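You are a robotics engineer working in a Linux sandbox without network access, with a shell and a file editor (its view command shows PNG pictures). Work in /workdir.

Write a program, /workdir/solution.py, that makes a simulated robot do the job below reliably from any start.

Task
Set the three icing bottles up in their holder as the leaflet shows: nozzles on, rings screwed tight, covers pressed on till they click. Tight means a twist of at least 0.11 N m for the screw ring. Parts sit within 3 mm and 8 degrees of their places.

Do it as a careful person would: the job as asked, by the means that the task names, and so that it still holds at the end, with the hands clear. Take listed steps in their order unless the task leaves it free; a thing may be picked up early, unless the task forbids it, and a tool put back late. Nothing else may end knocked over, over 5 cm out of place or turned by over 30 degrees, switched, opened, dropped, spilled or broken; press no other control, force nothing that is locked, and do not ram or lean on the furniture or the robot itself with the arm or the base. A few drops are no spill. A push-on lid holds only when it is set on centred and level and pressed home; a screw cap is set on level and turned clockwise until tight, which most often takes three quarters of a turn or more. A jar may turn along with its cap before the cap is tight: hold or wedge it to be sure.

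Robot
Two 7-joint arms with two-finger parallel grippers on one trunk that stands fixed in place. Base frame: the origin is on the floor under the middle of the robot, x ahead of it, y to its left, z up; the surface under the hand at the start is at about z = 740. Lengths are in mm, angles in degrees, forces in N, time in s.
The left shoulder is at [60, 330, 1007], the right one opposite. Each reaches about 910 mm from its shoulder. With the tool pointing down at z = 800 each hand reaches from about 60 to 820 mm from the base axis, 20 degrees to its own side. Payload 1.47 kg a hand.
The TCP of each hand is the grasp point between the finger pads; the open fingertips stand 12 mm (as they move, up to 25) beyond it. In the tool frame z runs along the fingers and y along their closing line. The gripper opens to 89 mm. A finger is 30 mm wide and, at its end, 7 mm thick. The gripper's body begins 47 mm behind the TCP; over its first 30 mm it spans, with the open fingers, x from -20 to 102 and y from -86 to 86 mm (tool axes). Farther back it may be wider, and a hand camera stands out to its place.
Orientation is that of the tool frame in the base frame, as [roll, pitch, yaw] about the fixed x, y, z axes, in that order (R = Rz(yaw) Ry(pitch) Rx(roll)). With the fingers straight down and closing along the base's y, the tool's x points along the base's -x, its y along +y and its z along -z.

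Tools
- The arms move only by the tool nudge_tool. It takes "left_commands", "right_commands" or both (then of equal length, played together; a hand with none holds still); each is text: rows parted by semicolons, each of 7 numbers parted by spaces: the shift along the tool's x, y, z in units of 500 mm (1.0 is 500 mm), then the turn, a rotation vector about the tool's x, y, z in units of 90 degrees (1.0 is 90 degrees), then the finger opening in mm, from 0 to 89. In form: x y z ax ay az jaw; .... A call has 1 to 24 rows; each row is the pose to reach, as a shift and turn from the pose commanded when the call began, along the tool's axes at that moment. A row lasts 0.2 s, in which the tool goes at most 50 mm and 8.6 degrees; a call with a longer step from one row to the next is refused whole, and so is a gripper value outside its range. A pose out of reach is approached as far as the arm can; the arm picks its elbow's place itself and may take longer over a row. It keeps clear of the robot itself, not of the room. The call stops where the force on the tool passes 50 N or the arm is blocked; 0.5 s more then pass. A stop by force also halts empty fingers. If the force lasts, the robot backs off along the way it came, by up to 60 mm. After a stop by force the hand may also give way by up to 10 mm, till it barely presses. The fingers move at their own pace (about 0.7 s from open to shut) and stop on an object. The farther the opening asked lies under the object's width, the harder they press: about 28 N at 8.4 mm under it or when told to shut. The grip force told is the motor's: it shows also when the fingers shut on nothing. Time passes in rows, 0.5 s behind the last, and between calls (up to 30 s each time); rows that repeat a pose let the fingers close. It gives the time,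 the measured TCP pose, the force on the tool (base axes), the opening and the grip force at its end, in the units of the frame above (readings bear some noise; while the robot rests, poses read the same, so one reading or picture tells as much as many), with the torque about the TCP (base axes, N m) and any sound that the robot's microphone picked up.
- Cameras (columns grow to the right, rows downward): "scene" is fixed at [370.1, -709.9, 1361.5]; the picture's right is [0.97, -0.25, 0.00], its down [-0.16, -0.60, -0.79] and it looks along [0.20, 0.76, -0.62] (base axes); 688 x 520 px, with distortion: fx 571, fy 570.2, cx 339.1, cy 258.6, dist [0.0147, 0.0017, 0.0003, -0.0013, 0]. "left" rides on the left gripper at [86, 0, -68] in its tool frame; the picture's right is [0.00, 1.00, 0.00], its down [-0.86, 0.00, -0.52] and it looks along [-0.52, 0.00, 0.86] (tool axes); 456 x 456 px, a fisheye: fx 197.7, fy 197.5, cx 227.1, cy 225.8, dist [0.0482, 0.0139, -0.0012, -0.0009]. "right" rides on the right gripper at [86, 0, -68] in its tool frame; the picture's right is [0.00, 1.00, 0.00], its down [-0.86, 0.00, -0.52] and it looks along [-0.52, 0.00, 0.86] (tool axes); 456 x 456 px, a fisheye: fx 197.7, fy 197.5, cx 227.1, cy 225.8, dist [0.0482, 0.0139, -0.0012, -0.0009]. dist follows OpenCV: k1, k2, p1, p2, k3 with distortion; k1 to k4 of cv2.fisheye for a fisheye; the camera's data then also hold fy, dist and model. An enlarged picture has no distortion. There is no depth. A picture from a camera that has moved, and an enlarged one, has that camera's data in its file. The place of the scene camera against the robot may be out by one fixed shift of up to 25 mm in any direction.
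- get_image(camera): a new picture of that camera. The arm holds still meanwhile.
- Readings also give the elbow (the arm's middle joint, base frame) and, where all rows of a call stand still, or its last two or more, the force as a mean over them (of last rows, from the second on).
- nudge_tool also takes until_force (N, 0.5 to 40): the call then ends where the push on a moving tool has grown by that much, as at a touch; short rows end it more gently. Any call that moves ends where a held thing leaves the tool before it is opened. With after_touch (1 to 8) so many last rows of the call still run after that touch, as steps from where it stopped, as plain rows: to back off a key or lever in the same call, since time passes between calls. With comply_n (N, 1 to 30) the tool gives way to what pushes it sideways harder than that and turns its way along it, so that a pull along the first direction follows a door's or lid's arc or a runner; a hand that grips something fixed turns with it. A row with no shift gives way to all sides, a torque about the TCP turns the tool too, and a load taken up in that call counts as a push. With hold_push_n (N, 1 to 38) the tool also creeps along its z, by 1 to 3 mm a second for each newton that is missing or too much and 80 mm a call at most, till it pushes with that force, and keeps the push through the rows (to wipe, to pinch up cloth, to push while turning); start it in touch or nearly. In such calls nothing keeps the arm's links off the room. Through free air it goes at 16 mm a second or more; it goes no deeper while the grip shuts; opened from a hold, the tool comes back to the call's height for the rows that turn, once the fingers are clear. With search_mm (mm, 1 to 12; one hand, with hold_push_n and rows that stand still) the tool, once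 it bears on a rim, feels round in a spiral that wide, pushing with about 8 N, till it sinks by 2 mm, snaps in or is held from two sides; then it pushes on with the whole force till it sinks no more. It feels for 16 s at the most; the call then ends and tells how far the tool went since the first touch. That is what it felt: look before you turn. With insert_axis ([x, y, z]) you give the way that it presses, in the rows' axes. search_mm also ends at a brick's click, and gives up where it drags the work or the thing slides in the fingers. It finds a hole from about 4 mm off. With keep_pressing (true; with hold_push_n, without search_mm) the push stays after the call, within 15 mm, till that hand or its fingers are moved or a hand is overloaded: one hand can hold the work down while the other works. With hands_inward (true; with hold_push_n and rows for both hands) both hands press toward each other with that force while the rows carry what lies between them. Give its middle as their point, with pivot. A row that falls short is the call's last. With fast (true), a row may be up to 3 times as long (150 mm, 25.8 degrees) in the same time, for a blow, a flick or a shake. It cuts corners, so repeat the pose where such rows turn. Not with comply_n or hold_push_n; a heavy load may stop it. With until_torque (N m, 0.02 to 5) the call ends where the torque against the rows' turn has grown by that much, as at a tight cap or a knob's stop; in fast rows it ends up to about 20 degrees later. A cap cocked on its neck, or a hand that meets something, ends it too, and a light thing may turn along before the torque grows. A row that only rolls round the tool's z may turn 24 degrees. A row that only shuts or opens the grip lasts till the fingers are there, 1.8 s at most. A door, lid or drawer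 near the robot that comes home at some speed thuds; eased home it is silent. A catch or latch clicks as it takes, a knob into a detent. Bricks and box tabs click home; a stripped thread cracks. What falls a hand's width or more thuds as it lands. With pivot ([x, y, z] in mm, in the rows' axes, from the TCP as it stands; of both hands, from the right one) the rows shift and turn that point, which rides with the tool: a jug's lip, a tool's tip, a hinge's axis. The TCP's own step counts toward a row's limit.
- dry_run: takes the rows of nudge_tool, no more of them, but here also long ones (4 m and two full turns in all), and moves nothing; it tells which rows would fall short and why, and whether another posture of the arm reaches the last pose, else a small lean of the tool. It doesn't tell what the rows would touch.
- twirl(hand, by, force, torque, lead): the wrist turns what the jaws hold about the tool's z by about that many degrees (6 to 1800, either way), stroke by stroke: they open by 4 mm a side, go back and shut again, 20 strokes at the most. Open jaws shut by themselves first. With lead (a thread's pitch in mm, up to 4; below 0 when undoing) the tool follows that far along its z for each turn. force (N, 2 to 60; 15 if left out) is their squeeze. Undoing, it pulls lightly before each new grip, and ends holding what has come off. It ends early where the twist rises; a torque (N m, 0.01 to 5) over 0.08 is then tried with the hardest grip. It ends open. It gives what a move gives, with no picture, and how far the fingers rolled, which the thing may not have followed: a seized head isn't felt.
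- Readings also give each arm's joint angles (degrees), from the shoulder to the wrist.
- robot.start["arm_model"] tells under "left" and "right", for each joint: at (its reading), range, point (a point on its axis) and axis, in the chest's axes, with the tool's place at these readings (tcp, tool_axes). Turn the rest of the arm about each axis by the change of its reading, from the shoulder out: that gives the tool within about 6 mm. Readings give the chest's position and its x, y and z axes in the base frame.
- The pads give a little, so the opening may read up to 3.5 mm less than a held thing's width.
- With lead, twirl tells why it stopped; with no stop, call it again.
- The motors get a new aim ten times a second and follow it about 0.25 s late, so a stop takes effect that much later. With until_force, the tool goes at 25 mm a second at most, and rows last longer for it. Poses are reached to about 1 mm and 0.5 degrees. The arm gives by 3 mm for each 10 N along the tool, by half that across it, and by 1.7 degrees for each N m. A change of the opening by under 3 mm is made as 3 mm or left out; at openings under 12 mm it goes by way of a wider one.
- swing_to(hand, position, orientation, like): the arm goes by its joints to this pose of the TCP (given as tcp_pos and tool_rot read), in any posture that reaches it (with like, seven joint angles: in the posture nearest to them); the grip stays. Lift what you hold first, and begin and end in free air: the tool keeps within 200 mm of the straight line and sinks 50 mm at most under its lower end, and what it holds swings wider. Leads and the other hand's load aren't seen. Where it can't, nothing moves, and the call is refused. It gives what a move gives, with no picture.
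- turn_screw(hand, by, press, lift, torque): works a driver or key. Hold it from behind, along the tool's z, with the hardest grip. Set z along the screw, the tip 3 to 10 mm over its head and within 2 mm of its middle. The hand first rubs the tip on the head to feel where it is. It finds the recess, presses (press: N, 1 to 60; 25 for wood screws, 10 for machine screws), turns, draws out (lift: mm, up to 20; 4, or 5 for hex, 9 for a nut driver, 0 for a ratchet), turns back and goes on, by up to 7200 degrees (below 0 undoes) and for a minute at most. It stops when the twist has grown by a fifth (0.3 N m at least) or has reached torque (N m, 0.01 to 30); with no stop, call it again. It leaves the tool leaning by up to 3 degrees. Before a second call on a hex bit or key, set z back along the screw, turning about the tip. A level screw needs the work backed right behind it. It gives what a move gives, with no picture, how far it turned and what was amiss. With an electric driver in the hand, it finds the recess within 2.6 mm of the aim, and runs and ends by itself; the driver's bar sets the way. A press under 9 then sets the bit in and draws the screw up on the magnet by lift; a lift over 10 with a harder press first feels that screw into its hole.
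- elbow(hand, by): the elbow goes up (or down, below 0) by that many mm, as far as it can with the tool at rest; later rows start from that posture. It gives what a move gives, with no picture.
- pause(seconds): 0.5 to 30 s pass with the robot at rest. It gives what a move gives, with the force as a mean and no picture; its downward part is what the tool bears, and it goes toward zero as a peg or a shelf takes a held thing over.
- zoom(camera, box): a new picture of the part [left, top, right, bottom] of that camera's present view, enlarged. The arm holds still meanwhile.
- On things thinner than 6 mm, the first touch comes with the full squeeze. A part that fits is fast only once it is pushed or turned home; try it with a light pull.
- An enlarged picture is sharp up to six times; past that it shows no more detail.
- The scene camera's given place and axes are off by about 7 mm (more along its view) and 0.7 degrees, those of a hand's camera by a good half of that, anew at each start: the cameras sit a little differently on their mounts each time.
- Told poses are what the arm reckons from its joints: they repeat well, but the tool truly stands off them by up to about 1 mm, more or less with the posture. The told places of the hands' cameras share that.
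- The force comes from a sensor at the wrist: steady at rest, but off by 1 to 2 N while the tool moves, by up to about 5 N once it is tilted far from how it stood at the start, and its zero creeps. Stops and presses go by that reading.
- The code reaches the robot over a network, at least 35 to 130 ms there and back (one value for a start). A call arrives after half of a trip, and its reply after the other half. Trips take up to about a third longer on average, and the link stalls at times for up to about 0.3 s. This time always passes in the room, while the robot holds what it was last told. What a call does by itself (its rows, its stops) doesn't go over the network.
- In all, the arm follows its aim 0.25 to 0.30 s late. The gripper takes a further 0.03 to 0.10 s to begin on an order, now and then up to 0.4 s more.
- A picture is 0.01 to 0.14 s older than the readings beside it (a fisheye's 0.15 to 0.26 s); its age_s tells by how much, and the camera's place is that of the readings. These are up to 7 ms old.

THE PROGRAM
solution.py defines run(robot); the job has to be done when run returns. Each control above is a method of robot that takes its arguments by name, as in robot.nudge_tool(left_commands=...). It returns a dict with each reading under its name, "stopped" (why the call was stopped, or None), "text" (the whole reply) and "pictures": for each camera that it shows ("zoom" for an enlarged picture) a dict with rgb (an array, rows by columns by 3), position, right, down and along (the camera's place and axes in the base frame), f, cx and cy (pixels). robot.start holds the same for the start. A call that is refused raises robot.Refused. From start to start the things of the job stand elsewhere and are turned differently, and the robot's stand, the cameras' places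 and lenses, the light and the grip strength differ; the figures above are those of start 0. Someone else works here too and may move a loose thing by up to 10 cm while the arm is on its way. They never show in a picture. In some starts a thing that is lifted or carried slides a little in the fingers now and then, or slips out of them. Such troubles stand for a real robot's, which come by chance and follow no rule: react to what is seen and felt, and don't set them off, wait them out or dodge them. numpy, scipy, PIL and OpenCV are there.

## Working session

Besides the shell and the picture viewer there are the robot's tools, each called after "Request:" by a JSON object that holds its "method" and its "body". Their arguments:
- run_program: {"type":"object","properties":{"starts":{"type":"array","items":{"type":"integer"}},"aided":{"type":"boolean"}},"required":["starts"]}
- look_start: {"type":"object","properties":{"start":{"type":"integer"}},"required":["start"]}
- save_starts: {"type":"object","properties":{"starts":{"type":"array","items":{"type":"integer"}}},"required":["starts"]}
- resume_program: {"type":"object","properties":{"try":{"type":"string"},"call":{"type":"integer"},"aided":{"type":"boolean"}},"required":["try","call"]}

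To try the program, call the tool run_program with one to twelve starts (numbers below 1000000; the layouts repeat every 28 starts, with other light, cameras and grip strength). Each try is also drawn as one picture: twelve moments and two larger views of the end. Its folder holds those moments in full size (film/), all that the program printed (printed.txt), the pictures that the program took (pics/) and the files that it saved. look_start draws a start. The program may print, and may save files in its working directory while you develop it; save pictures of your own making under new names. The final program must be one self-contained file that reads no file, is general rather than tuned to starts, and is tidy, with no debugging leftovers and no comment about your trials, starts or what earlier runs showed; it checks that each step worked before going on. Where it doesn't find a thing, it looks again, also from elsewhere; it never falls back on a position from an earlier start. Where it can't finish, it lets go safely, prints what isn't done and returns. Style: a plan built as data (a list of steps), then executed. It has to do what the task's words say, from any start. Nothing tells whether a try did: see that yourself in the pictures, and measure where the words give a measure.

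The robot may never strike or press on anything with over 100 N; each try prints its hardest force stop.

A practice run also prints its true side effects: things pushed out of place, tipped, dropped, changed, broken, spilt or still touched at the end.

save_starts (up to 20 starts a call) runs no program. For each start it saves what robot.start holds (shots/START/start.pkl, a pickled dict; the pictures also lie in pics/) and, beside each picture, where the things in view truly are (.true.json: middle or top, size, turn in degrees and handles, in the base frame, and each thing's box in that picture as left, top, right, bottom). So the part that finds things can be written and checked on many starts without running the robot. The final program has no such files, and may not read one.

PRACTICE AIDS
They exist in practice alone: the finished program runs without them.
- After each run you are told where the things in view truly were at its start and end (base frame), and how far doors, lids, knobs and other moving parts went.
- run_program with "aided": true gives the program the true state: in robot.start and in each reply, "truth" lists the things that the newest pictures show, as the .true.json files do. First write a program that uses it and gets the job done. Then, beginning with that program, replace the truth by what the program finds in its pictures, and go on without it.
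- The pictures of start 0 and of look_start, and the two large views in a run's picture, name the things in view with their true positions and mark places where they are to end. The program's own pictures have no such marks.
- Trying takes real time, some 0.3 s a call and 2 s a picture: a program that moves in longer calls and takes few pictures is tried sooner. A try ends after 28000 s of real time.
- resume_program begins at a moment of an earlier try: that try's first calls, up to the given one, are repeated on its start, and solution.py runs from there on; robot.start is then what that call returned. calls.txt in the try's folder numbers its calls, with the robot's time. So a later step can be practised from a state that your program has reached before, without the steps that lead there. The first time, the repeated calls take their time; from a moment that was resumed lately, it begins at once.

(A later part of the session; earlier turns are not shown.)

```bash
cd /workdir && cat src/f_job.py
```

```text
# ---------------------------------------------------------------- the job

TINTS = {"round": "silver", "star": "gold", "grass": "black"}
# Heights over a bottle's base: where a part comes to rest, and where it hovers, clear of what it goes
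# onto. Then how far fastening draws it down.
SEATS = {"bottle": 0.0, "ring": 85.0, "cover": 98.0, **dict.fromkeys(TINTS, 92.0)}
HOVERS = {"bottle": 35.0, "ring": 137.0, "cover": 137.0, **dict.fromkeys(TINTS, 111.0)}
TRAVEL = {"ring": 7.5, "cover": 1.0}
# For the survey: the x, heading and lean of the hand, and the x that it looks at.
STATIONS = [(420, -160, 0, 440), (670, -160, 0, 700), (660, 0, 10, 730), (470, 0, 0, 440)]
# For screwing: the hold, the push that keeps the bottle from turning, the longest stroke, the whole
# turn allowed, and the torque that ends the stage. Tight is 0.11 N m.
RUNNING_DOWN = (HOLDS["ring"], 15, 320, 2200, 0.06)
TIGHTENING = (COLLAR, 37, 30, 450, 0.17)
MOST_TORQUE = 0.25
PITCH = 2.0
HEADROOM = 55.0
RECOGNISED = 0.27


class Job:
    """What is known of the things, and the actions on them. One hand works while the other waits."""

    def __init__(self, robot):
        self.rig = Rig(robot)
        self.holder = Part("holder", "wooden", None)
        self.stacks = {colour: [Part(kind, colour, TINTS.get(kind, colour))
                                for kind in ("bottle", NOZZLE_OF[colour], "ring", "cover")] for colour in COLOURS}
        self.parts = {(part.kind, part.colour): part for stack in self.stacks.values() for part in stack}
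        self.planner = Planner(self.rig.arms, [self.holder, *self.parts.values()])
        self.hand = self.held = self.grip = None
        self.surveys, self.surveyed, self.inspected = 0, False, False

    @property
    def tool(self):
        return self.rig.pose(self.hand)

    @property
    def joints(self):
        return self.rig.read(self.hand, "joint angles")

    def seat(self, part):
        if part.kind == "bottle":
            return pose_of(place(self.holder.pose, Holder.holes[part.colour]))
        return pose_of(self.stacks[part.colour][0].pose[:3, 3] + (SEATS[part.kind] - part.sunk) * UP)

    def stack_with(self, part):
        """The part and, if it is mounted, all else on its bottle."""
        return [other for other in self.stacks[part.colour] if other.mounted] if part.mounted else [part]

    def shift_to(self, thing, pose):
        """Notes that a thing is seen at this pose, and its stack with it. Heights stay as they are known."""
        thing.pose = shifted(pose, (thing.pose[2, 3] - pose[2, 3]) * UP)
        for other in self.stack_with(thing):
            other.pose = shifted(other.pose, (pose[:3, 3] - other.pose[:3, 3]) * (1, 1, 0))

    # ---- moving about

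    def go(self, *goals, **options):
        stopped = self.rig.move(self.hand, *goals, **options)
        self.check_hold()
        if stopped and "until_force" not in options:
            raise Trouble(f"the arm was stopped: {stopped}")

    def check_hold(self):
        """Keeps track of the part in the hand, and notices when it is gone."""
        part = self.held
        if part:
            part.pose = self.tool @ np.linalg.inv(self.grip)
            if abs(self.rig.read(self.hand, "grip_width") / HOLDS[part.kind].width - 1) > 0.22:
                self.held = None
                part.lose()
                raise Trouble(f"the {part} is not in the fingers as it should be")

    def overhead(self, pose, joints, headroom):
        """A stance over the pose, or a little nearer, with the arm and its load above all things."""
        arm, hang = self.rig.arms[self.hand], 0.0
        if self.held:
            hang = pose[2, 3] - place(pose @ np.linalg.inv(self.grip), self.held.shape.hull)[:, 2].min()
        lift = self.planner.lifts(self.hand, pose[None], joints[None], hang, self.held)[0] + headroom
        inward = unit((arm.shoulder - pose[:3, 3]) * (1, 1, 0))
        poses = [shifted(pose, max(lift, 0) * UP + pull * inward) for pull in range(0, 101, 25)]
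        postures, reached = arm.inverse(poses, np.tile(joints, (len(poses), 1)))
        return Stance(self.hand, poses[reached.argmax()], postures[reached.argmax()])

    def rise(self):
        way = [self.overhead(self.tool, self.joints, headroom).pose for headroom in (0, HEADROOM)]
        if way[1][2, 3] > self.tool[2, 3] + 3:
            self.go(*way)

    def park(self):
        self.rise()
        goal = park_pose(self.rig.arms[self.hand])
        if length(goal[:3, 3] - self.tool[:3, 3]) > 10:
            self.rig.swing(self.hand, goal)

    def engage(self, hand):
        if hand != self.hand:
            self.hand = HANDS[hand == "left"]
            self.park()
            self.hand = hand

    def travel(self, stance):
        """Brings the hand high over the stance; gives the pose from which it goes straight down."""
        self.engage(stance.hand)
        self.rise()
        via = self.overhead(stance.pose, stance.joints, HEADROOM)
        self.rig.swing(self.hand, via.pose, via.joints)
        self.check_hold()
        if length(self.tool[:3, 3] - via.pose[:3, 3]) > 8:
            raise Trouble("the arm did not arrive")
        return self.overhead(stance.pose, stance.joints, 0).pose

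    def carry(self, goal, height):
        """Carries the held part to this height over the goal."""
        stance = self.planner.putting(self.hand, self.held, self.grip, goal)
        if not np.isfinite(stance.cost):
            raise Trouble(f"the {self.held} can't be put down from this grip")
        hover = replace(stance, pose=shifted(stance.pose, height * UP))
        way = self.planner.low_way(Stance(self.hand, self.tool, self.joints), hover, self.held)
        if way:
            self.go(way[0])
            self.go(*way[1:])
        if way and self.planner.arm_clear(self.hand, stance.pose, self.joints, self.held):
            self.go(hover.pose)
        else:
            self.go(self.travel(stance), hover.pose)

    # ---- looking

    def look(self, thing, margin=20):
        return self.rig.look(self.hand, thing.middle, thing.shape.size + margin)

    def survey(self):
        """Looks over the whole table with both hands, from other places each time."""
        jitter = place(turn(z=137 * self.surveys), (30 * min(self.surveys, 1), 0, 0))
        self.surveys += 1
        views = []
        for hand in HANDS if self.hand != "right" else HANDS[::-1]:
            self.engage(hand)
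            self.rise()
            side = self.rig.arms[hand].side
            for x, heading, lean, aim in STATIONS:
                self.rig.swing(hand, tool_pose(jitter + (x, 10 + 200 * side, 1030), heading * side, lean))
                views += [self.rig.look(hand, np.array([aim, 10 + y * side, TABLE + 10]), 175) for y in (80, 320)]
                if self.holder.pose is not None:
                    views.append(self.rig.look(hand, self.holder.middle + 70 * UP, 140))
        self.understand(views)

    def understand(self, views):
        """Finds out from the pictures of a survey where everything is."""
        self.locate_holder(views)
        for stack in self.stacks.values():
            for part in [part for part in stack[::-1] if part.mounted]:
                if self.sits(part, views) if part.sunk else self.perches(part, views):
                    break
                part.lose()
        lost = self.locate_loose(views)
        self.calibrate(views, (3, 2, 1, 0.5))
        for part in lost:
            if part.lost_at is not None and not self.lies(part, views):
                self.track_down(part, views)
        self.planner.note_bounds()
        self.surveyed = True

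    def calibrate(self, views, reaches):
        """Fits the known things, and how the cameras sit on their mounts, to all pictures at once."""
        marks = [thing for thing in self.planner.standing() if thing is self.stack_with(thing)[-1]]
        covered = [thing for thing in self.planner.standing() if thing not in marks]
        fit(marks, ON_TABLE, views, reaches, covered, camera_play=3)
        for mark in marks:
            self.shift_to(mark, mark.pose)

    def locate_holder(self, views):
        """Finds the holder and what else is easy to see, with cameras that may be well off."""
        holder, mounted = self.holder, [part for part in self.parts.values() if part.mounted]
        holder.pose = find_holder(holder, views, mounted)
        for part in mounted:
            part.pose = self.seat(part)
        if self.planner.standing() == [holder]:
            find_all([part for part in self.parts.values() if part.kind in ("bottle", "ring")], views, [holder],
                     0.15, slack=SLACK)
        self.calibrate(views, (14, 10, 5, 2, 1, 0.5))
        if likeness(holder, views, mounted) < RECOGNISED:
            for correction in self.rig.corrections.values():
                correction[:] = np.eye(4)
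            raise Trouble("the holder was not found")

    def lies(self, part, views):
        """Whether the pictures leave no doubt that the part lies where it is thought to."""
        return part.pose is not None and likeness(part, views, self.planner.standing(part)) > 0.33

    def locate_loose(self, views):
        """Keeps the parts that lie where they did, and searches the table for the others, which it gives."""
        lost = [part for part in self.parts.values() if not part.mounted and not self.lies(part, views)]
        for part in lost:
            part.lose()
        if self.surveys == 1:
            find_all(lost, views, self.planner.standing(), 0.3)
        find_all([part for part in lost if part.pose is None], views, self.planner.standing(), 0.22, upset=True)
        return lost

    def track_down(self, part, views):
        """Looks for a part that doesn't plainly lie on the table: on its bottle, then on the holder.
        There it goes by outline alone, since metal mirrors the wood."""
        due = next(other for other in self.stacks[part.colour] if not other.mounted)
        if part is not due or not self.perches(part, views):
            for found in find_all([replace(part, tint=None)], views, self.planner.standing(part), RECOGNISED,
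                                  upset=True, places=lambda *_: place(self.holder.pose, Holder.top_spots)):
                part.pose = found.pose

    def sits(self, part, views):
        """Whether the pictures show a mounted part in its seat."""
        seat = self.seat(part)
        heights = np.arange(-TRAVEL["ring"], 1) + part.sunk if part.sunk and not part.fastened else [0]
        score, pose = refit(replace(part, pose=seat), [shifted(seat, z * UP) for z in heights], shift_table(5, 1),
                            freedom((1, 1, 0), (0, 0, 0)), views, self.planner.standing(part))
        if score > RECOGNISED:
            part.sunk, part.pose = part.sunk + seat[2, 3] - pose[2, 3], pose
            self.shift_to(part, pose)
        return score > RECOGNISED

    def perches(self, part, views):
        """Whether the pictures show the part on or about its seat. It counts as mounted only if it
        stands straight and low enough."""
        others, seat, nozzle = self.planner.standing(part), self.seat(part), self.stacks[part.colour][1]
        slants = [shifted(seat, tilt / 4 * UP) @ turn(z=heading) @ turn(y=tilt)
                  for tilt, heading in product((10, 24), range(0, 360, 45))]
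        trial = replace(part, pose=seat)
        trial.pose = refit(trial, [seat, *slants], shift_table(8, 1), ANY_WAY, views, others)[1]
        score = likeness(trial, views, others, 0.5)
        if part.kind == "cover":
            score -= likeness(nozzle, views, [other for other in others if other is not nozzle], 0.5)
        if score > 0.3:
            part.pose = trial.pose
            part.mounted = tilt_of(part.pose) < 6 and length(part.pose[:3, 3] - seat[:3, 3]) < 3.5
        if score > 0.3 and part.mounted:
            part.pose = seat
            self.shift_to(part, pose_of(trial.middle))
        return score > 0.3

    def refind(self, thing, view, allowed=7, least=RECOGNISED):
        """Corrects the place of a thing, which should be about where it was. Gives how much higher
        than it is known to be it seems in this view."""
        stack, ray = self.stack_with(thing), unit(thing.middle - view.eye)
        from_side, across = thing.mounted and ray[2] > -0.5, unit(np.cross(ray, UP))
        poses, play = swivels(thing, range(-16, 17, 8)), ON_TABLE
        if from_side or thing.fastened:
            poses, play = [shifted(thing.pose, depth * ray) for depth in np.arange(-4.5, 5, 1.5)], IN_SPACE
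        score, pose = refit(replace(thing, shape=Pile(stack, thing)) if thing.mounted else thing, poses,
                            shift_table(allowed + 7, 1, across, UP if from_side else np.cross(UP, across)), play,
                            [view], [other for other in self.planner.standing() if other not in stack])
        shift = place(pose, thing.shape.middle) - thing.middle
        if score < least or length(shift) > allowed:
            thing.missed_at.append(thing.middle)
            raise Trouble(f"the {thing} is not where it was")
        self.shift_to(thing, pose)
        return shift[2]

    def refit_held(self, view):
        """Finds how the part sits in the fingers, where it may have slid or turned; gives whether it did."""
        part, axes = self.held, self.tool[:3, :3]
        pinched = place(part.pose, place(self.grip, 10 * UP) * UP)
        poses = [turned(part.pose, angle * axes[:, 1], pinched) for angle in range(-120, 121, 5)]
        score, pose = refit(part, poses, shift_table(16, 1, axes[:, 0], axes[:, 2]),
                            freedom((2, 0.5, 2), (1, 2, 1), axes), [view])
        if score > 0.2:
            part.pose, self.grip = pose, np.linalg.inv(pose) @ self.tool
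        return score > 0.2

    def glance(self, thing):
        """From high above, makes sure that a thing and its neighbours are still where they were."""
        view = self.rig.look(self.hand, thing.middle, 150)
        for other in self.planner.standing():
            if other.tint and not other.mounted and not other.misses_near(other.middle) and self.in_sight(other, view):
                self.refind(other, view, least=0.2)

    def in_sight(self, thing, view):
        """Whether most of the thing is in the view and not hidden."""
        seen = view.sample(view.clear, thing.points) > 0.5
        for other in self.planner.standing(thing):
            seen &= ~hidden(other.shape, other.pose, thing.points, view.eye) | (thing.mounted and not other.tint)
        return seen.mean() > 0.7

    # ---- handling

    def reach(self, part, stance, opening):
        """Brings the fingers down to the part, following it as the pictures show it. Gives how much too
        high they have stopped."""
        offset = np.linalg.inv(part.pose) @ stance.pose
        clear = self.travel(stance)
        if not part.mounted:
            self.glance(part)
        tips = place(stance.pose, [(x, 0, fingertip(opening)) for x in (-15, 15)])
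        height = max(other.points[:, 2].max() for other in self.stack_with(part)) + 12 - tips[:, 2].min()
        self.rig.jaws[self.hand] = opening
        self.go(clear, shifted(part.pose @ offset, height * UP))
        view = self.look(part)
        if opening or self.in_sight(part, view):
            self.refind(part, view)
        goal = part.pose @ offset
        self.go(shifted(goal, height * UP))
        self.rig.tare(self.hand)
        self.go(goal, stride=4.8, until_force=6)
        return self.tool[2, 3] - goal[2, 3]

    def take(self, part, stance):
        """Grips the part. Midway between the pads and still on the table, it shows up what is left of
        the camera's error."""
        if self.reach(part, stance, HOLDS[part.kind].opening) > 3:
            part.missed_at.append(part.middle)
            raise Trouble(f"the fingers met something over the {part}")
        self.rig.grip(self.hand, 0)
        across = self.tool[:3, 1]
        self.held, self.inspected, part.fastened, part.sunk = part, False, False, 0.0
        self.grip = np.linalg.inv(shifted(part.pose, -local(self.tool, part.middle)[1] * across)) @ self.tool
        self.check_hold()
        axes = np.column_stack([np.cross(across, UP), across, UP])
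        fit([part], freedom((3, 0.1, 0.2), (0.3, 0.3, 3), axes), [self.look(part)], (3, 2, 1, 0.5, 0.3), camera_play=1)
        self.grip = np.linalg.inv(part.pose) @ self.tool

    def shove(self, part):
        """Pushes a part that can't be gripped where it lies to where it has room."""
        stance, shift = self.planner.pushing(part)
        if self.reach(part, stance, 0) > 3:
            part.missed_at.append(part.middle)
            raise Trouble(f"the fingers met something beside the {part}")
        start = self.tool
        self.go(shifted(start, shift), stride=4.8, until_force=8)
        part.pose = shifted(part.pose, (self.tool - start)[:3, 3])
        self.go(shifted(self.tool, -5 * unit(shift)))
        self.rise()
        part.lose()
        self.surveyed = False

    def lower(self, goal, height):
        """Lines the held part up over the goal and lowers it till it touches; gives how high it is then."""
        if angle_between(self.held.pose[:3, 2], goal[:3, 2]) > 12:
            self.carry(goal, height)
        now, wanted, origin = self.held.pose[:3, 2], goal[:3, 2], self.held.pose[:3, 3]
        rotvec = unit(np.cross(now, wanted)) * angle_between(now, wanted)
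        tool = shifted(turned(self.tool, rotvec, origin), goal[:3, 3] - origin)
        self.go(shifted(tool, height * UP))
        self.rig.tare(self.hand)
        self.go(shifted(tool, -4 * UP), stride=2.4, until_force=4)
        return self.held.pose[2, 3] - goal[2, 3]

    def release(self):
        self.rig.bear(self.hand, 0)
        opening, self.held = HOLDS[self.held.kind].opening, None
        self.rig.grip(self.hand, opening)
        self.rise()

    def lay_down(self, goal):
        part = self.held
        self.carry(goal, 20)
        self.refit_held(self.look(part))
        self.lower(goal, 20)
        self.release()
        part.pose = goal
        view = self.look(part, 60)
        if self.in_sight(part, view):
            self.refind(part, view, 14)

    def insert(self):
        """Puts the held part into its seat, and makes sure that it is there."""
        part = self.held
        bottle, _, ring, _ = self.stacks[part.colour]
        base = {"bottle": self.holder, "cover": ring}.get(part.kind, bottle)
        height = HOVERS[part.kind] - SEATS[part.kind]
        self.carry(self.seat(part), height)
        for _ in range(3):
            view = self.rig.look(self.hand, part.pose[:3, 3] - 5 * UP, 70)
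            if not self.refit_held(view):
                raise Trouble(f"the {part} can't be made out in the fingers")
            higher = self.refind(base, view, 14)
            goal = shifted(self.seat(part), higher * UP)
            if self.settle(goal, self.lower(goal, height)):
                break
            self.rig.bear(self.hand, 0)
            self.go(shifted(self.tool, (goal[2, 3] + height - part.pose[2, 3]) * UP))
        else:
            raise Trouble(f"the {part} does not go into its seat")
        part.mounted = True
        self.release()
        self.shift_to(part, part.pose)
        part.pose = self.seat(part)
        view = self.look(part, 40)
        if self.in_sight(part, view) and not self.sits(part, [view]):
            raise Trouble(f"the {part} is not seen in its seat")

    def settle(self, goal, gap):
        """Works the held part, which has touched this high over the goal, into it; gives whether it is in.
        A cover that had to feel for its way counts only once it has clicked."""
        part, missed = self.held, gap > 2
        if missed:
            down = -self.tool[2, :3]
            self.rig.play(self.hand, [self.tool] * 2, hold_push_n=8, search_mm=4, insert_axis=down.tolist())
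            self.check_hold()
        if abs(part.pose[2, 3] - goal[2, 3]) > 3 and not self.rig.clicked:
            return False
        if part.kind == "cover":
            self.surveyed = self.click_home(part, 22)
            return part.fastened or not missed
        return True

    def click_home(self, cover, push):
        """Presses down with up to this force; a click since the hand came down means that the cover is fast."""
        self.rig.bear(self.hand, push, till_click=True)
        if self.rig.clicked:
            cover.fastened, cover.sunk = True, TRAVEL["cover"]
        return cover.fastened

    def stroke(self, ring, hold, push, angle):
        """Grips the ring, turns it under a push and lets go; gives the torque at the end."""
        if abs(self.rig.grip(self.hand, 0) - hold.width) > 3:
            raise Trouble(f"the {ring} is not in the fingers as it should be")
        self.rig.bear(self.hand, push)
        limit = self.rig.twist(self.hand, ring.middle) + MOST_TORQUE
        stopped = self.rig.spin(self.hand, angle, ring.middle, until_torque=MOST_TORQUE)
        loaded = limit if stopped else self.rig.twist(self.hand, ring.middle)
        self.rig.bear(self.hand, 0)
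        self.rig.grip(self.hand, hold.opening)
        if stopped and "torque" not in stopped:
            raise Trouble(f"the arm was stopped: {stopped}")
        return loaded - self.rig.twist(self.hand, ring.middle)

    def drive(self, ring, hold, push, longest, allowed, wanted):
        """Turns the ring stroke by stroke till the torque is as wanted; gives whether it got there."""
        stance, angle = self.planner.sweep(ring, hold)
        angle = min(angle, longest)
        if self.reach(ring, stance, hold.opening) > 2.5:
            raise Trouble(f"the {ring} stands too high")
        start = self.tool
        for _ in range(int(allowed / angle) + 1):
            if firm := self.stroke(ring, hold, push, angle) > wanted:
                break
            done = (heading_of(start[:3, 1]) - heading_of(self.tool[:3, 1]) + 10) % 360 - 10
            sinking = min(PITCH * done / 360, TRAVEL["ring"] - ring.sunk)
            ring.sunk += sinking
            ring.pose, start = self.seat(ring), shifted(start, -sinking * UP)
            self.rig.spin(self.hand, -done, ring.middle)
            self.go(start)
        ring.sunk = TRAVEL["ring"]
        ring.pose = self.seat(ring)
        self.rise()
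        return firm

    # ---- the actions of the plan

    def mount(self, part):
        """Brings a part to its seat, or first to a place from which it can be brought there."""
        if part.pose is None:
            raise Trouble(f"the {part} was not found")
        seat = self.seat(part)
        route = part.misses_near(part.middle) != 2 and self.planner.route(part, seat)
        if not route:
            return self.shove(part)
        stance, goal = route
        self.take(part, stance)
        return self.insert() if goal is seat else self.lay_down(goal)

    def screw(self, ring):
        """Turns the ring down by its body, then tightens it by its collar."""
        self.drive(ring, *RUNNING_DOWN)
        ring.fastened = self.drive(ring, *TIGHTENING)
        if not ring.fastened:
            raise Trouble(f"the {ring} does not get tight")

    def press(self, cover):
        """Presses a cover home with the tips of the shut fingers."""
        self.reach(cover, self.planner.sweep(cover, COVER_TOP)[0], 0)
        self.click_home(cover, 36)
        self.rig.bear(self.hand, 0)
        self.rise()
        if not cover.fastened:
            raise Trouble(f"the {cover} does not click")

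    def inspect(self, _):
        self.survey()
        self.inspected = True

    def let_go(self):
        """Frees the hand: what it holds goes back onto the table."""
        part = self.held
        if part:
            self.rig.bear(self.hand, 0)
            for goal in islice(self.planner.refuges(self.hand, part, self.grip), 4):
                with suppress(Trouble):
                    self.lay_down(goal)
                if not self.held:
                    return
            raise Trouble(f"the {part} can't be put down")
        if self.hand and self.rig.jaws[self.hand] == 0:
            self.rig.grip(self.hand, self.rig.read(self.hand, "grip_width") + 14)

    def take_stock(self):
        self.let_go()
        self.survey()

    def withdraw(self):
        self.let_go()
        self.park()


# ---------------------------------------------------------------- the plan

@dataclass(frozen=True)
class Step:
    """An action of the job on a part, and the state that it brings about."""

    action: str
    result: str
    kind: str = None
    colour: str = None

    def __str__(self):
        return " ".join(filter(None, (self.action, self.colour, self.kind)))


PLAN = [
    *(Step("mount", "mounted", "bottle", colour) for colour in COLOURS),
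    *(Step("mount", "mounted", NOZZLE_OF[colour], colour) for colour in COLOURS),
    *(Step(action, result, "ring", colour) for colour in COLOURS
      for action, result in (("mount", "mounted"), ("screw", "fastened"))),
    *(Step(action, result, "cover", colour) for colour in COLOURS
      for action, result in (("mount", "mounted"), ("press", "fastened"))),
    Step("inspect", "inspected"),
]
ATTEMPTS = 8


def run(robot):
    job, attempts = Job(robot), Counter()

    def subject(step):
        return job.parts.get((step.kind, step.colour), job)

    def undone():
        return [step for step in PLAN if not getattr(subject(step), step.result)]

    def next_step():
        given_up = {step.colour for step in undone() if attempts[step] >= ATTEMPTS}
        return next((step for step in undone() if step.colour not in given_up), None)

    def attempt(label, action, *arguments):
        try:
            action(*arguments)
            return True
        except Trouble as trouble:
            print(f"{label}: {trouble}")
            job.surveyed = False
            return False

    while step := next_step():
        if job.surveyed:
            attempts[step] += 1
            attempt(step, getattr(job, step.action), subject(step))
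        elif not any(attempt("taking stock", job.take_stock) for _ in range(3)):
            break
    attempt("withdrawing", job.withdraw)
    print("Not done: " + ", ".join(map(str, undone())) if undone() else "All done.")
```

```bash
cd /workdir && cat src/a_head.py src/e_rig.py src/d_arm.py
```

```text
"""Sets three icing bottles up in their holder: bottles, nozzles, screw rings, covers.

Things are found by fitting their outlines to pictures of the hand cameras. Lengths are in mm,
angles in degrees, forces in N. A pose is a 4 x 4 matrix in the base frame; a round part has its
origin in the middle of its base and its z along its axis.
"""
from collections import Counter
from contextlib import suppress
from dataclasses import dataclass, field, replace
from functools import cached_property
from itertools import islice, product

import cv2
import numpy as np
from scipy import ndimage
from scipy.spatial.transform import Rotation

HANDS = ("left", "right")
COLOURS = ("red", "blue", "green")
NOZZLE_OF = {"red": "round", "blue": "star", "green": "grass"}
TABLE = 740.0
AREA = np.array([[240.0, -440.0], [880.0, 460.0]])
UP = np.array([0.0, 0.0, 1.0])


class Trouble(Exception):
    """An attempt at a step has gone wrong."""


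# ---------------------------------------------------------------- poses

def pose_of(position=(0, 0, 0), axes=np.eye(3)):
    pose = np.eye(4)
    pose[:3, :3], pose[:3, 3] = axes, position
    return pose


def turn(x=0.0, y=0.0, z=0.0):
    """The pose turned by this rotation vector."""
    return pose_of(axes=Rotation.from_rotvec([x, y, z], degrees=True).as_matrix())


def shifted(pose, shift):
    return pose_of(pose[:3, 3] + shift, pose[:3, :3])


def turned(pose, rotvec, centre):
    """The pose turned about a point by a rotation vector of the base frame."""
    return pose_of(centre) @ turn(*rotvec) @ pose_of(-np.asarray(centre)) @ pose


def tool_pose(position, heading, lean=0.0):
    """Fingers down and camera towards the heading; a lean tips the fingers that way too."""
    return pose_of(position) @ turn(z=heading) @ turn(y=-lean) @ turn(x=180)


def place(pose, points):
    """Points given in the frame of the pose, in the frame outside."""
    return np.asarray(points) @ pose[:3, :3].T + pose[:3, 3]


def local(pose, points):
    """Points of the frame outside, in the frame of the pose."""
    return (np.asarray(points) - pose[:3, 3]) @ pose[:3, :3]


def rotvec_between(start, end):
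    return Rotation.from_matrix(end[:3, :3] @ start[:3, :3].T).as_rotvec(degrees=True)


def length(vectors):
    return np.linalg.norm(vectors, axis=-1)


def unit(vectors):
    return vectors / np.maximum(length(vectors), 1e-9)[..., None]


def angle_between(first, second):
    return np.degrees(np.arctan2(length(np.cross(first, second)), first @ second))


def tilt_of(pose):
    return angle_between(pose[:3, 2], UP)


def heading_of(vector):
    return np.degrees(np.arctan2(vector[1], vector[0]))



# ---------------------------------------------------------------- the robot

MOST_ROWS = 24
GIVE = 0.62  # mm that the aim of a pressing arm goes on for each newton
MOST_STRAIN = 32.0  # mm that it may go on in all before the arm counts as blocked


class Rig:
    """The robot's controls, in terms of poses."""

    def __init__(self, robot):
        self.robot = robot
        self.state = dict(robot.start)
        self.reply = robot.start
        self.arms = {hand: Arm(hand, robot.start) for hand in HANDS}
        self.lenses = {hand: robot.start["pictures"][hand] for hand in HANDS}
        self.mounts = {hand: np.linalg.inv(self.pose(hand)) @ camera_pose(self.lenses[hand])
                       for hand in HANDS}
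        self.corrections = {hand: np.eye(4) for hand in HANDS}
        self.jaws = {hand: OPEN for hand in HANDS}
        self.unloaded = np.zeros(3)
        self.heard = ""

    def call(self, control, **arguments):
        try:
            self.reply = getattr(self.robot, control)(**arguments)
        except self.robot.Refused as refusal:
            raise Trouble(f"{control} was refused: {refusal}") from None
        self.state.update(self.reply)
        self.heard += str(self.reply.get("heard", ""))
        return self.reply

    def read(self, hand, name):
        return np.array(self.state[f"{hand}_{name}"], float)

    def pose(self, hand):
        axes = Rotation.from_euler("xyz", self.read(hand, "tool_rot"), degrees=True).as_matrix()
        return pose_of(self.read(hand, "tcp_pos"), axes)

    def play(self, hand, poses, **options):
        """One call through these poses; gives the reason for a stop, if there was one."""
        back = np.linalg.inv(self.pose(hand))
        rows = []
        for pose in poses:
            step = back @ pose
            spin = Rotation.from_matrix(step[:3, :3]).as_rotvec(degrees=True)
            rows.append(" ".join(f"{v:.5f}" for v in (*step[:3, 3] / 500, *spin / 90, self.jaws[hand])))
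        return self.call("nudge_tool", **{f"{hand}_commands": ";".join(rows)}, **options)["stopped"]

    def move(self, hand, *goals, stride=45.0, **options):
        """Straight moves from goal to goal; gives the reason for a stop, if there was one."""
        poses = [self.pose(hand)]
        for goal in goals:
            start = poses[-1]
            shift, spin = goal[:3, 3] - start[:3, 3], rotvec_between(start, goal)
            count = int(max(length(shift) / stride, length(spin) / 7.5)) + 1
            poses += [shifted(turned(start, spin * share, start[:3, 3]), shift * share)
                      for share in np.arange(1, count + 1) / count]
        for first in range(1, len(poses), MOST_ROWS):
            stopped = self.play(hand, poses[first:first + MOST_ROWS], **options)
            if stopped:
                return stopped
        return None

    def spin(self, hand, angle, centre, **options):
        """Turns the tool clockwise, as seen from above, about the vertical through a point."""
        start = self.pose(hand)
        if tilt_of(start) > 175:
            angles = np.linspace(0, angle, int(abs(angle) / 23) + 2)[1:]
            return self.play(hand, [start @ turn(z=a) for a in angles], **options)
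        angles = np.linspace(0, angle, int(abs(angle) / 7) + 2)[1:]
        return self.move(hand, *(turned(start, -a * UP, centre) for a in angles), **options)

    def tare(self, hand):
        """Forces and sounds count from here on."""
        self.heard, self.unloaded = "", self.read(hand, "ft_force")

    def force(self, hand):
        return self.read(hand, "ft_force") - self.unloaded

    def twist(self, hand, centre):
        """The torque against a clockwise turn about the vertical through a point, in N m. Its zero
        depends on how the tool stands."""
        lever = (self.pose(hand)[:3, 3] - centre) / 1000
        return (self.read(hand, "wrist_torque") + np.cross(lever, self.read(hand, "ft_force")))[2]

    @property
    def clicked(self):
        return "snap" in self.heard or "click" in self.heard

    def bear(self, hand, push, till_click=False):
        """Presses straight down with this force. The arm gives sideways too, which is made up for."""
        start, strain = self.pose(hand), 0.0
        for _ in range(8):
            force, sunk = self.force(hand), start[2, 3] - self.pose(hand)[2, 3]
            deeper = np.clip(GIVE * (push - force[2]), -20, min(10, MOST_STRAIN - strain))
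            if abs(deeper) < 1.55 or sunk > 7 or (not push and force[2] < 0) or (till_click and self.clicked):
                break
            self.play(hand, [shifted(start, (*0.12 * force[:2], -sunk - deeper))])
            strain += deeper

    def grip(self, hand, opening):
        """Opens or shuts the fingers; gives their width."""
        self.jaws[hand] = float(np.clip(opening, 0, OPEN))
        self.play(hand, [self.pose(hand)])
        return float(self.read(hand, "grip_width"))

    def swing(self, hand, goal, joints=None, halvings=2):
        """Goes through free air to a pose, with the elbow up. Where the robot finds no way, it goes in
        shorter legs, and at last straight."""
        arm = self.arms[hand]
        joints = arm.inverse([goal])[0][0] if joints is None else joints
        angles = Rotation.from_matrix(goal[:3, :3]).as_euler("xyz", degrees=True)
        with suppress(Trouble):
            self.call("swing_to", hand=hand, position=goal[:3, 3].tolist(), orientation=angles.tolist(),
                      like=joints.tolist())
            return
        if halvings:
            midway = (self.read(hand, "joint angles") + joints)[None] / 2
            via = pose_of((self.pose(hand) + goal)[:3, 3] / 2, arm.forward(midway)[0][0, :3, :3])
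            self.swing(hand, via, arm.inverse([via], midway)[0][0], halvings - 1)
            self.swing(hand, goal, joints, halvings - 1)
        elif stopped := self.move(hand, goal):
            raise Trouble(f"the arm was stopped: {stopped}")

    def look(self, hand, point, radius):
        """An enlarged picture of what lies within the radius around a point."""
        lens, camera = self.lenses[hand], self.pose(hand) @ self.mounts[hand]
        ray = local(camera, point)
        middle = np.arctan2(length(ray[:2]), ray[2])
        middle *= 1 + sum(k * middle ** (2 * i + 2) for i, k in enumerate(lens["dist"]))
        centre = lens["f"] * middle * unit(ray[:2]) + (lens["cx"], lens["cy"])
        size = len(lens["rgb"])
        half = np.clip(lens["f"] * np.arctan(radius / length(ray)), size / 12, size / 4)
        centre = np.clip(centre, half, size - half)
        box = [int(v) for v in (*centre - half, *centre + half)]
        picture = self.call("zoom", camera=hand, box=box)["pictures"]["zoom"]
        return View(picture, self.corrections[hand], point, self.pose(hand), self.read(hand, "grip_width"))


# ---------------------------------------------------------------- arms

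class Arm:
    """Kinematics of one arm, for many postures at once."""

    def __init__(self, hand, start):
        model = start["arm_model"][hand]
        chest = pose_of(start["chest position"], np.array(start["chest axes"]).T)
        self.side = 1 if hand == "left" else -1
        self.zero, self.range = np.array(model["at"]), np.array(model["range"])
        self.points = place(chest, model["point"])
        self.axes = unit(np.array(model["axis"]) @ chest[:3, :3].T)
        self.tool = chest @ pose_of(model["tcp"], np.array(model["tool_axes"]).T)
        self.shoulder = self.points[0]
        self.span = length(self.points[3] - self.shoulder) + length(self.points[5] - self.points[3])

    def forward(self, joints):
        """Tool poses, joint points and joint axes."""
        chain = np.tile(np.eye(4), (len(joints), 1, 1))
        points, axes = [], []
        for point, axis, angle in zip(self.points, self.axes, (joints - self.zero).T):
            points.append(chain[:, :3, :3] @ point + chain[:, :3, 3])
            axes.append(chain[:, :3, :3] @ axis)
            link = np.tile(np.eye(4), (len(joints), 1, 1))
            link[:, :3, :3] = Rotation.from_rotvec(np.outer(angle, axis), degrees=True).as_matrix()
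            link[:, :3, 3] = point - link[:, :3, :3] @ point
            chain = chain @ link
        return chain @ self.tool, np.stack(points, 1), np.stack(axes, 1)

    def inverse(self, poses, joints=None, rounds=30):
        """Postures with the elbow up for these tool poses, and whether each gets there."""
        poses = np.asarray(poses)
        if joints is None:
            wrist = poses[:, :3, 3] - 247 * poses[:, :3, 2] - self.shoulder
            joints = np.tile([0.0, 0, 0, 110, 0, 70, 0], (len(poses), 1))
            joints[:, 0] = -self.side * heading_of(wrist.T)
            tools = self.forward(joints)[0]
            twist = np.swapaxes(tools[:, :3, :3], 1, 2) @ poses[:, :3, :3]
            joints[:, 6] = -self.side * heading_of([twist[:, 0, 0] + twist[:, 1, 1],
                                                    twist[:, 1, 0] - twist[:, 0, 1]])
        joints = np.array(joints, float)
        for left in range(rounds, -1, -1):
            tools, points, axes = self.forward(joints)
            spin = Rotation.from_matrix(poses[:, :3, :3] @ np.swapaxes(tools[:, :3, :3], 1, 2))
            error = np.hstack([poses[:, :3, 3] - tools[:, :3, 3], 200 * spin.as_rotvec()])
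            if not left:
                break
            moves = np.concatenate([np.cross(axes, tools[:, None, :3, 3] - points), 200 * axes], 2)
            wish = np.zeros_like(joints)
            wish[:, 2] = -0.3 * np.radians(joints[:, 2]) * (left > rounds / 3)
            rest = error - np.einsum("nj,njk->nk", wish, moves)
            gram = np.swapaxes(moves, 1, 2) @ moves + 60 * np.eye(6)
            step = wish + (moves @ np.linalg.solve(gram, rest[..., None]))[..., 0]
            joints += np.degrees(step / np.maximum(1, np.abs(step).max(1) / 0.35)[:, None])
            joints[:, :6] = np.clip(joints[:, :6], self.range[:6, 0] + 4, self.range[:6, 1] - 4)
        joints[:, 6] = (joints[:, 6] + 180) % 360 - 180
        return joints, (length(error) < 1.5) & (np.abs(joints[:, 6]) < self.range[6, 1] - 3)
```

```bash
cd /workdir && cat src/c_vision.py
```

```text
# ---------------------------------------------------------------- pictures

HUES = {"red": (0, 16), "blue": (220, 25), "green": (120, 35), "gold": (42, 16)}


def camera_pose(picture):
    return pose_of(picture["position"], np.column_stack([picture[k] for k in ("right", "down", "along")]))


class View:
    """An enlarged picture, with its edges and colours worked out."""

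    def __init__(self, picture, correction, aim, tool, width):
        self.told, self.correction = camera_pose(picture), correction
        self.focal, self.centre = picture["f"], np.array([picture["cx"], picture["cy"]])
        self.pixel = local(self.told, aim)[2] / self.focal
        self.rgb = picture["rgb"]
        mask = np.ones(self.rgb.shape[:2], np.uint8)
        for solid in hand_solids(width)[:7]:
            corners = self.project(place(tool, solid.reshape(-1, 3)))
            cv2.fillConvexPoly(mask, cv2.convexHull(corners.astype(np.int32)), 0)
        margin = 2 * int(1.5 * self.focal / 110) + 1
        self.clear = cv2.erode(mask, np.ones((margin, margin), np.uint8)).astype(np.float32)
        self.edges = self.find_edges()
        self.soft_edges = cv2.GaussianBlur(self.edges, (0, 0), max(1.0, 0.8 / self.pixel))

    def find_edges(self):
        """Thin edges as vectors of at most unit length, at twice the angle of their normal."""
        blur = np.clip(0.25 / self.pixel, 0.9, 1.6)
        image = cv2.GaussianBlur(np.sqrt(self.rgb.astype(np.float32) + 8), (0, 0), blur)
        dx, dy = (cv2.Sobel(image, -1, *order, scale=blur / 8) for order in ((1, 0), (0, 1)))
        xx, yy, xy = (dx * dx).sum(2), (dy * dy).sum(2), (dx * dy).sum(2)
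        floor = 0.02 + 4 * np.median(xx + yy)
        strongest = cv2.dilate(xx + yy, np.ones((2 * round(blur) + 3,) * 2, np.uint8))
        return np.dstack([xx - yy, 2 * xy]) / (strongest + floor)[..., None]

    @cached_property
    def tints(self):
        """For each tint, how much each pixel looks like it."""
        rgb = cv2.GaussianBlur(self.rgb.astype(np.float32), (0, 0), 0.8)
        pale = rgb[(rgb.min(2) > 0.65 * rgb.max(2)) & (rgb.min(2) > 50)]
        hue, saturation, value = cv2.split(cv2.cvtColor(
            rgb / (np.median(pale, 0) if len(pale) else np.float32(150)), cv2.COLOR_RGB2HSV))
        vivid = np.clip((saturation - 0.15) / 0.2, 0, 1) * (value > 0.1)
        tints = {name: vivid * (np.abs((hue - mean + 180) % 360 - 180) < spread)
                 for name, (mean, spread) in HUES.items()}
        grey = self.rgb.max(2)
        coarse = cv2.resize(grey, None, fx=self.pixel / 2, fy=self.pixel / 2, interpolation=cv2.INTER_AREA)
        shade = 1 - grey / (cv2.resize(cv2.medianBlur(coarse, 31), grey.shape[::-1]) + 1.0)
        tints["black"] = (1 - vivid) * np.clip((0.42 - value) / 0.15, 0, 1)
        tints["silver"] = (1 - vivid) * np.clip((value - 0.2) / 0.15, 0, 1) * np.clip((shade - 0.04) / 0.1, 0, 1)
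        return {name: tint.astype(np.float32) for name, tint in tints.items()}

    @property
    def camera(self):
        return self.told @ self.correction

    @property
    def eye(self):
        return self.camera[:3, 3]

    def project(self, points):
        rays = local(self.camera, points)
        return rays[..., :2] / np.maximum(rays[..., 2:], 1) * self.focal + self.centre

    def sample(self, image, points):
        """The image's values where a list or a table of points shows; 0 outside the picture."""
        pixels = self.project(points).astype(np.float32)
        values = cv2.remap(image, pixels.reshape(len(points), -1, 2), None, cv2.INTER_LINEAR)
        return values.reshape(points.shape[:-1] + image.shape[2:])

    def shows(self, points):
        """Which points are in the picture and clear of the fingers."""
        return self.sample(self.clear, points) > 0.99


def hidden(shape, pose, points, eye):
    """Which of the points the shape hides from the eye."""
    points, eye = local(pose, points), local(pose, eye)
    rays = unit(eye - points)
    nearest = ((shape.middle - points) * rays).sum(1)
    passing = (length(points + nearest[:, None] * rays - shape.middle) < shape.size) & (nearest > -shape.size)
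    first = np.maximum(nearest[passing] - shape.size, 0.8)
    depths = first[:, None] + np.arange(0, 2 * shape.size, max(1.2, shape.size / 30))
    passing[passing] = shape.contains(points[passing, None] + depths[..., None] * rays[passing, None]).any(1)
    return passing


@dataclass
class Outline:
    """The edges that a shape shows in a view: points, the way across the edge, the edge vector
    expected in the picture and the length that each point stands for."""

    points: np.ndarray
    across: np.ndarray
    expected: np.ndarray
    weights: np.ndarray


def outline(shape, pose, view, others=()):
    eye = view.eye
    points, steps = shape.edges(local(pose, eye))
    points, steps = place(pose, points), steps @ pose[:3, :3].T
    seen = view.shows(points) & (points[:, 2] > TABLE - 2)
    for solid, where in [(shape, pose)] + [(other.shape, other.pose) for other in others]:
        if seen.any():
            seen[seen] = ~hidden(solid, where, points[seen], eye)
    points, steps = points[seen], steps[seen]
    across = np.cross(unit(eye - points), steps)
    du, dv = unit(view.project(points + 0.1 * steps) - view.project(points)).T
    return Outline(points, unit(across), np.column_stack([dv * dv - du * du, -2 * du * dv]), length(across))


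def match(line, view, reach):
    """How far across the outline the nearest fitting edge lies at each point, and how clear it is."""
    offsets = np.linspace(-1.5, 1.5, 2 * int(2.5 * reach / view.pixel) + 5) * reach
    probes = line.points[:, None] + offsets[:, None] * line.across[:, None]
    response = (view.sample(view.edges, probes) * line.expected[:, None]).sum(2)
    before, here, after = response[:, :-2], response[:, 1:-1], response[:, 2:]
    peaks = np.where((here > before) & (here >= after), np.maximum(here, 0), 0)
    best = np.arange(len(peaks)), (peaks * np.exp(-(offsets[1:-1] / reach) ** 2)).argmax(1)
    bend = np.maximum(2 * here[best] - before[best] - after[best], 1e-6)
    fine = np.clip((after[best] - before[best]) / (2 * bend), -0.5, 0.5)
    return offsets[1:-1][best[1]] + fine * (offsets[1] - offsets[0]), peaks[best]


def agreement(line, view, shifts):
    """For each of a table of shifts, how much of the shifted outline lies on edges."""
    keep = slice(None, None, 1 + len(line.points) // 90)
    edges = view.sample(view.soft_edges, shifts.reshape(-1, 1, 3) + line.points[keep])
    score = np.einsum("snk,nk->s", edges, (line.expected * line.weights[:, None])[keep])
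    return keep.step * score.reshape(shifts.shape[:2])


def match_whole(line, view, reach):
    """Like match, but the outline is shifted as one piece."""
    ray = unit(line.points.mean(0) - view.eye)
    sideways = unit(np.cross(ray, view.camera[:3, 1]))
    shifts = shift_table(reach, 1, sideways, np.cross(ray, sideways))
    score = agreement(line, view, shifts) / (line.weights.sum() + 30)
    return line.across @ shifts.reshape(-1, 3)[score.argmax()], np.full(len(line.points), max(0, score.max()))


def support(shape, pose, views, others=(), strict=False):
    """The share of the shape's outline that the pictures bear out. If strict, it is a geometric mean
    over sectors, so that edges on one side alone count for little."""
    found, total = 0.0, 30.0
    for view in views:
        line = outline(shape, pose, view, others)
        if line.weights.sum() > 16:
            reach = 0.3 + 0.8 * view.pixel
            offsets, clearness = match(line, view, reach)
            bearings = heading_of((view.project(line.points) - view.project(place(pose, shape.middle))).T)
            sectors = (bearings // 45 % 8).astype(int)
            borne = np.bincount(sectors, line.weights * clearness * np.exp(-(offsets / reach) ** 2 / 2))
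            lengths = np.bincount(sectors, line.weights)
            shares = borne[lengths > 2] / lengths[lengths > 2]
            found += lengths.sum() * (np.exp(np.log(shares + 0.03).mean()) - 0.03) if strict else borne.sum()
            total += lengths.sum()
    return found / total


def tint_share(part, views, others=()):
    """The share of the part's best coloured patch that has its tint in the pictures."""
    found, total = np.zeros(2), np.ones(2)
    for view in views:
        for index, patch in enumerate(part.shape.painted(local(part.pose, view.eye))):
            points = place(part.pose, patch)
            weights = view.sample(view.clear, points)
            for other in others:
                weights *= ~hidden(other.shape, other.pose, points, view.eye)
            found[index] += weights @ view.sample(view.tints[part.tint], points)
            total[index] += weights.sum()
    return (found / total).max()


def likeness(part, views, others=(), lenience=0.0):
    """How well the pictures bear out the part in its pose, by outline and tint. lenience is the share
    that the outline earns alone."""
    share = tint_share(part, views, others) if part.tint else 1
    return support(part.shape, part.pose, views, others, strict=True) * np.interp(share, (0, 0.5), (lenience, 1))


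def scan(shape, poses, shifts, views, others=(), slack=0):
    """Tries each pose at each of a table of shifts; gives the best score and pose. With slack, each
    view may be off by so many cells of that table."""
    best = (-1.0, poses[0])
    for pose in poses:
        found, total = np.zeros(shifts.shape[:2]), 30.0
        for view in views:
            line = outline(shape, pose, view, others)
            if len(line.points):
                found += ndimage.maximum_filter(agreement(line, view, shifts), 2 * slack + 1)
                total += line.weights.sum()
        found = ndimage.uniform_filter(found, slack | 1) / total
        if found.max() > best[0]:
            best = (found.max(), shifted(pose, shifts.reshape(-1, 3)[found.argmax()]))
    return best


def shift_table(radius, step, first=(1, 0, 0), second=(0, 1, 0)):
    ticks = step * np.arange(-round(radius / step), round(radius / step) + 1)
    return ticks[:, None, None] * np.array(first, float) + ticks[None, :, None] * np.array(second, float)


def freedom(shift, spin, axes=np.eye(3)):
    """How a fit may move a thing: the spreads of its shift and turn along three axes."""
    return np.kron(np.eye(2), axes) * (*shift, *np.radians(spin))


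ON_TABLE = freedom((8, 8, 0), (0, 0, 10))
IN_SPACE = freedom((8, 8, 8), (0, 0, 0))
ANY_WAY = freedom((8, 8, 8), (15, 15, 15))


def fit(parts, play, views, reaches, others=(), camera_play=0.0):
    """Moves the parts till their outlines lie on the edges of the pictures. reaches tells how far each
    round looks for an edge. With camera_play (mm), the cameras' corrections are fitted too."""
    corrections = list({id(view.correction): view.correction for view in views if camera_play}.values())
    camera_play = camera_play * freedom((1, 1, 1), (0.1, 0.1, 0.1))
    moved = np.zeros((len(parts) + len(corrections), 6))
    for reach in reaches:
        normal, pull = np.eye(moved.size), -moved.ravel()
        for (index, part), view in product(enumerate(parts), views):
            line = outline(part.shape, part.pose, view, [p for p in (*parts, *others) if p is not part])
            if not len(line.points):
                continue
            span = reach + view.pixel
            offsets, clearness = (match_whole if reach > 3 else match)(line, view, span)
            weights = line.weights / 6 * clearness ** 2 / (1 + (offsets / (0.4 * span)) ** 2) / (0.3 * span) ** 2
            slopes = np.zeros((len(offsets), *moved.shape))
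            slopes[:, index] = np.hstack([line.across, np.cross(line.points - part.middle, line.across)]) @ play
            for slot, correction in enumerate(corrections, len(parts)):
                if correction is view.correction:
                    across, rays = line.across @ view.camera[:3, :3], local(view.camera, line.points)
                    slopes[:, slot] = -np.hstack([across, np.cross(rays, across)]) @ camera_play
            slopes = slopes.reshape(len(offsets), -1)
            normal += slopes.T @ (slopes * weights[:, None])
            pull = pull + slopes.T @ (weights * offsets)
        steps = np.linalg.solve(normal, pull).reshape(-1, 6)
        moved += steps
        for part, step in zip(parts, steps):
            twist = play @ step
            part.pose = shifted(turned(part.pose, np.degrees(twist[3:]), part.middle), twist[:3])
        for correction, step in zip(corrections, steps[len(parts):]):
            twist = camera_play @ step
            correction[:] = correction @ shifted(turn(*np.degrees(twist[3:])), twist[:3])


def refit(part, poses, shifts, play, views, others=()):
    """Fits a part from its known pose and from the best finds of a scan. Gives the support and the pose
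    of the best fit; of two as good, that is the nearer."""
    finds = sorted((scan(part.shape, [pose], shifts, views, others) for pose in poses), key=lambda find: -find[0])
    trials = [replace(part)] + [replace(part, pose=pose) for _, pose in finds[:4]]
    for trial in trials:
        fit([trial], play, views, (2, 1, 0.5, 0.3, 0.3), others)
    fits = [(support(part.shape, trial.pose, views, others), trial.pose) for trial in trials]
    return max(fits, key=lambda found: found[0] - 0.005 * length(found[1][:3, 3] - part.pose[:3, 3])
               - 0.01 * min(length(rotvec_between(part.pose, found[1])), 6))


# ---------------------------------------------------------------- finding things on the table

CELL = 4.0
SLACK = 3


def table_grid(height):
    xs, ys = (np.arange(low, high, CELL) for low, high in AREA.T)
    return np.stack(np.meshgrid(xs, ys, [height], indexing="ij"), -1)[:, :, 0]


def table_map(views, tint, height):
    """The mean over the views of a tint, laid onto a level plane."""
    grid = table_grid(height)
    clear = [view.sample(view.clear, grid) for view in views]
    return sum(c * view.sample(view.tints[tint], grid) for c, view in zip(clear, views)) / (sum(clear) + 0.3)


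def spots(chart, height, count, size=8.0):
    """The places where small patches of a table map stand out most from their surroundings."""
    around = ndimage.gaussian_filter(chart, 3 * size / CELL)
    blobs = (ndimage.gaussian_filter(chart, size / CELL) - around) * (1 - around) ** 2
    peaks = (blobs == ndimage.maximum_filter(blobs, 7)) & (blobs > 0.01)
    return table_grid(height)[peaks][np.argsort(-blobs[peaks])[:count]]


def find_holder(holder, views, others):
    """The holder's pose: about where it was, or where three colour tags stand in a row."""
    height = TABLE + 2 * Holder.half[2]
    charts = {colour: ndimage.gaussian_filter(table_map(views, colour, height), 1.2)
              for colour in COLOURS}
    guesses = []
    for spot, heading in product(spots(charts["blue"], height, 10, 5.0), range(0, 360, 3)):
        pose = pose_of(spot) @ turn(z=heading) @ pose_of(-Holder.holes["blue"] - Holder.tag)
        cells = {c: (place(pose, Holder.holes[c] + Holder.tag)[:2] - AREA[0]) / CELL for c in COLOURS}
        guesses.append((min(ndimage.map_coordinates(charts[c], cells[c][:, None], order=1)[0] for c in COLOURS),
                        pose))
    poses = [pose for _, pose in sorted(guesses, key=lambda guess: -guess[0])[:6]]
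    poses = [pose @ turn(z=angle) for pose in (*poses, holder.pose) if pose is not None for angle in (-1, 1)]
    return scan(holder.shape, poses, shift_table(16, 2), views, others, SLACK)[1]


def swivels(thing, angles):
    """A thing's pose turned on the table by these angles, if it lies on its side."""
    return [turned(thing.pose, angle * UP, thing.middle) for angle in (angles if thing.lying else [0])]


def tinted_spots(part, views):
    """Spots of the table over which the pictures show the part's tint."""
    levels = [(TABLE + 12, 12, 8.0)] + [(TABLE + part.shape.height, 3, 4.0)] * part.shape.spout
    return np.vstack([spots(table_map(views, part.tint, height), TABLE, count, size) for height, count, size in levels])


def sightings(part, rests, places, views, others, slack=0):
    """How a part may lie about these places in one of these ways, each as (score, the part there)."""
    shape, found = part.shape, []
    for spot, rest in product(places, rests):
        near = [view for view in views if view.shows(spot[None] + 12 * UP)[0]]
        around = [other for other in others if length(other.middle - spot) < other.shape.size + 90]
        trial = replace(part, pose=resting_pose(shape, rest, spot, 0))
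        score, trial.pose = scan(shape, swivels(trial, range(0, 360, 15)), shift_table(9 + shape.size / 4, 2),
                                 near, around, slack)
        if slack:
            score *= min(1, tint_share(trial, near, around) / 0.5)
        else:
            trial.pose = scan(shape, swivels(trial, range(-9, 10, 3)), shift_table(5, 1), near, around)[1]
            fit([trial], ON_TABLE, near, (2, 1, 0.5), around)
            score = likeness(trial, near, around)
        found.append((score * 0.75 ** part.misses_near(trial.middle), trial))
    return found


def find_all(parts, views, fixed, least, upset=False, slack=0, places=tinted_spots):
    """Gives the parts their likeliest poses about the places, no two in one place; returns those found.
    Unless they may be upset, they are taken to lie in their usual way."""
    found = []
    for group in ([p for p in parts if p.kind == "bottle"], [p for p in parts if p.kind != "bottle"]):
        offers = [(score * trial.plausibility, trial, part) for part in group for score, trial in
                  sightings(part, part.shape.rests[:None if upset else 1], places(part, views), views, fixed + found,
                            slack) if score > least]
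        for _, trial, part in sorted(offers, key=lambda offer: -offer[0]):
            if part not in found and all(other.shape.distance(local(other.pose, trial.middle)) > 5
                                         for other in fixed + found):
                part.pose = trial.pose
                found.append(part)
    return found
```

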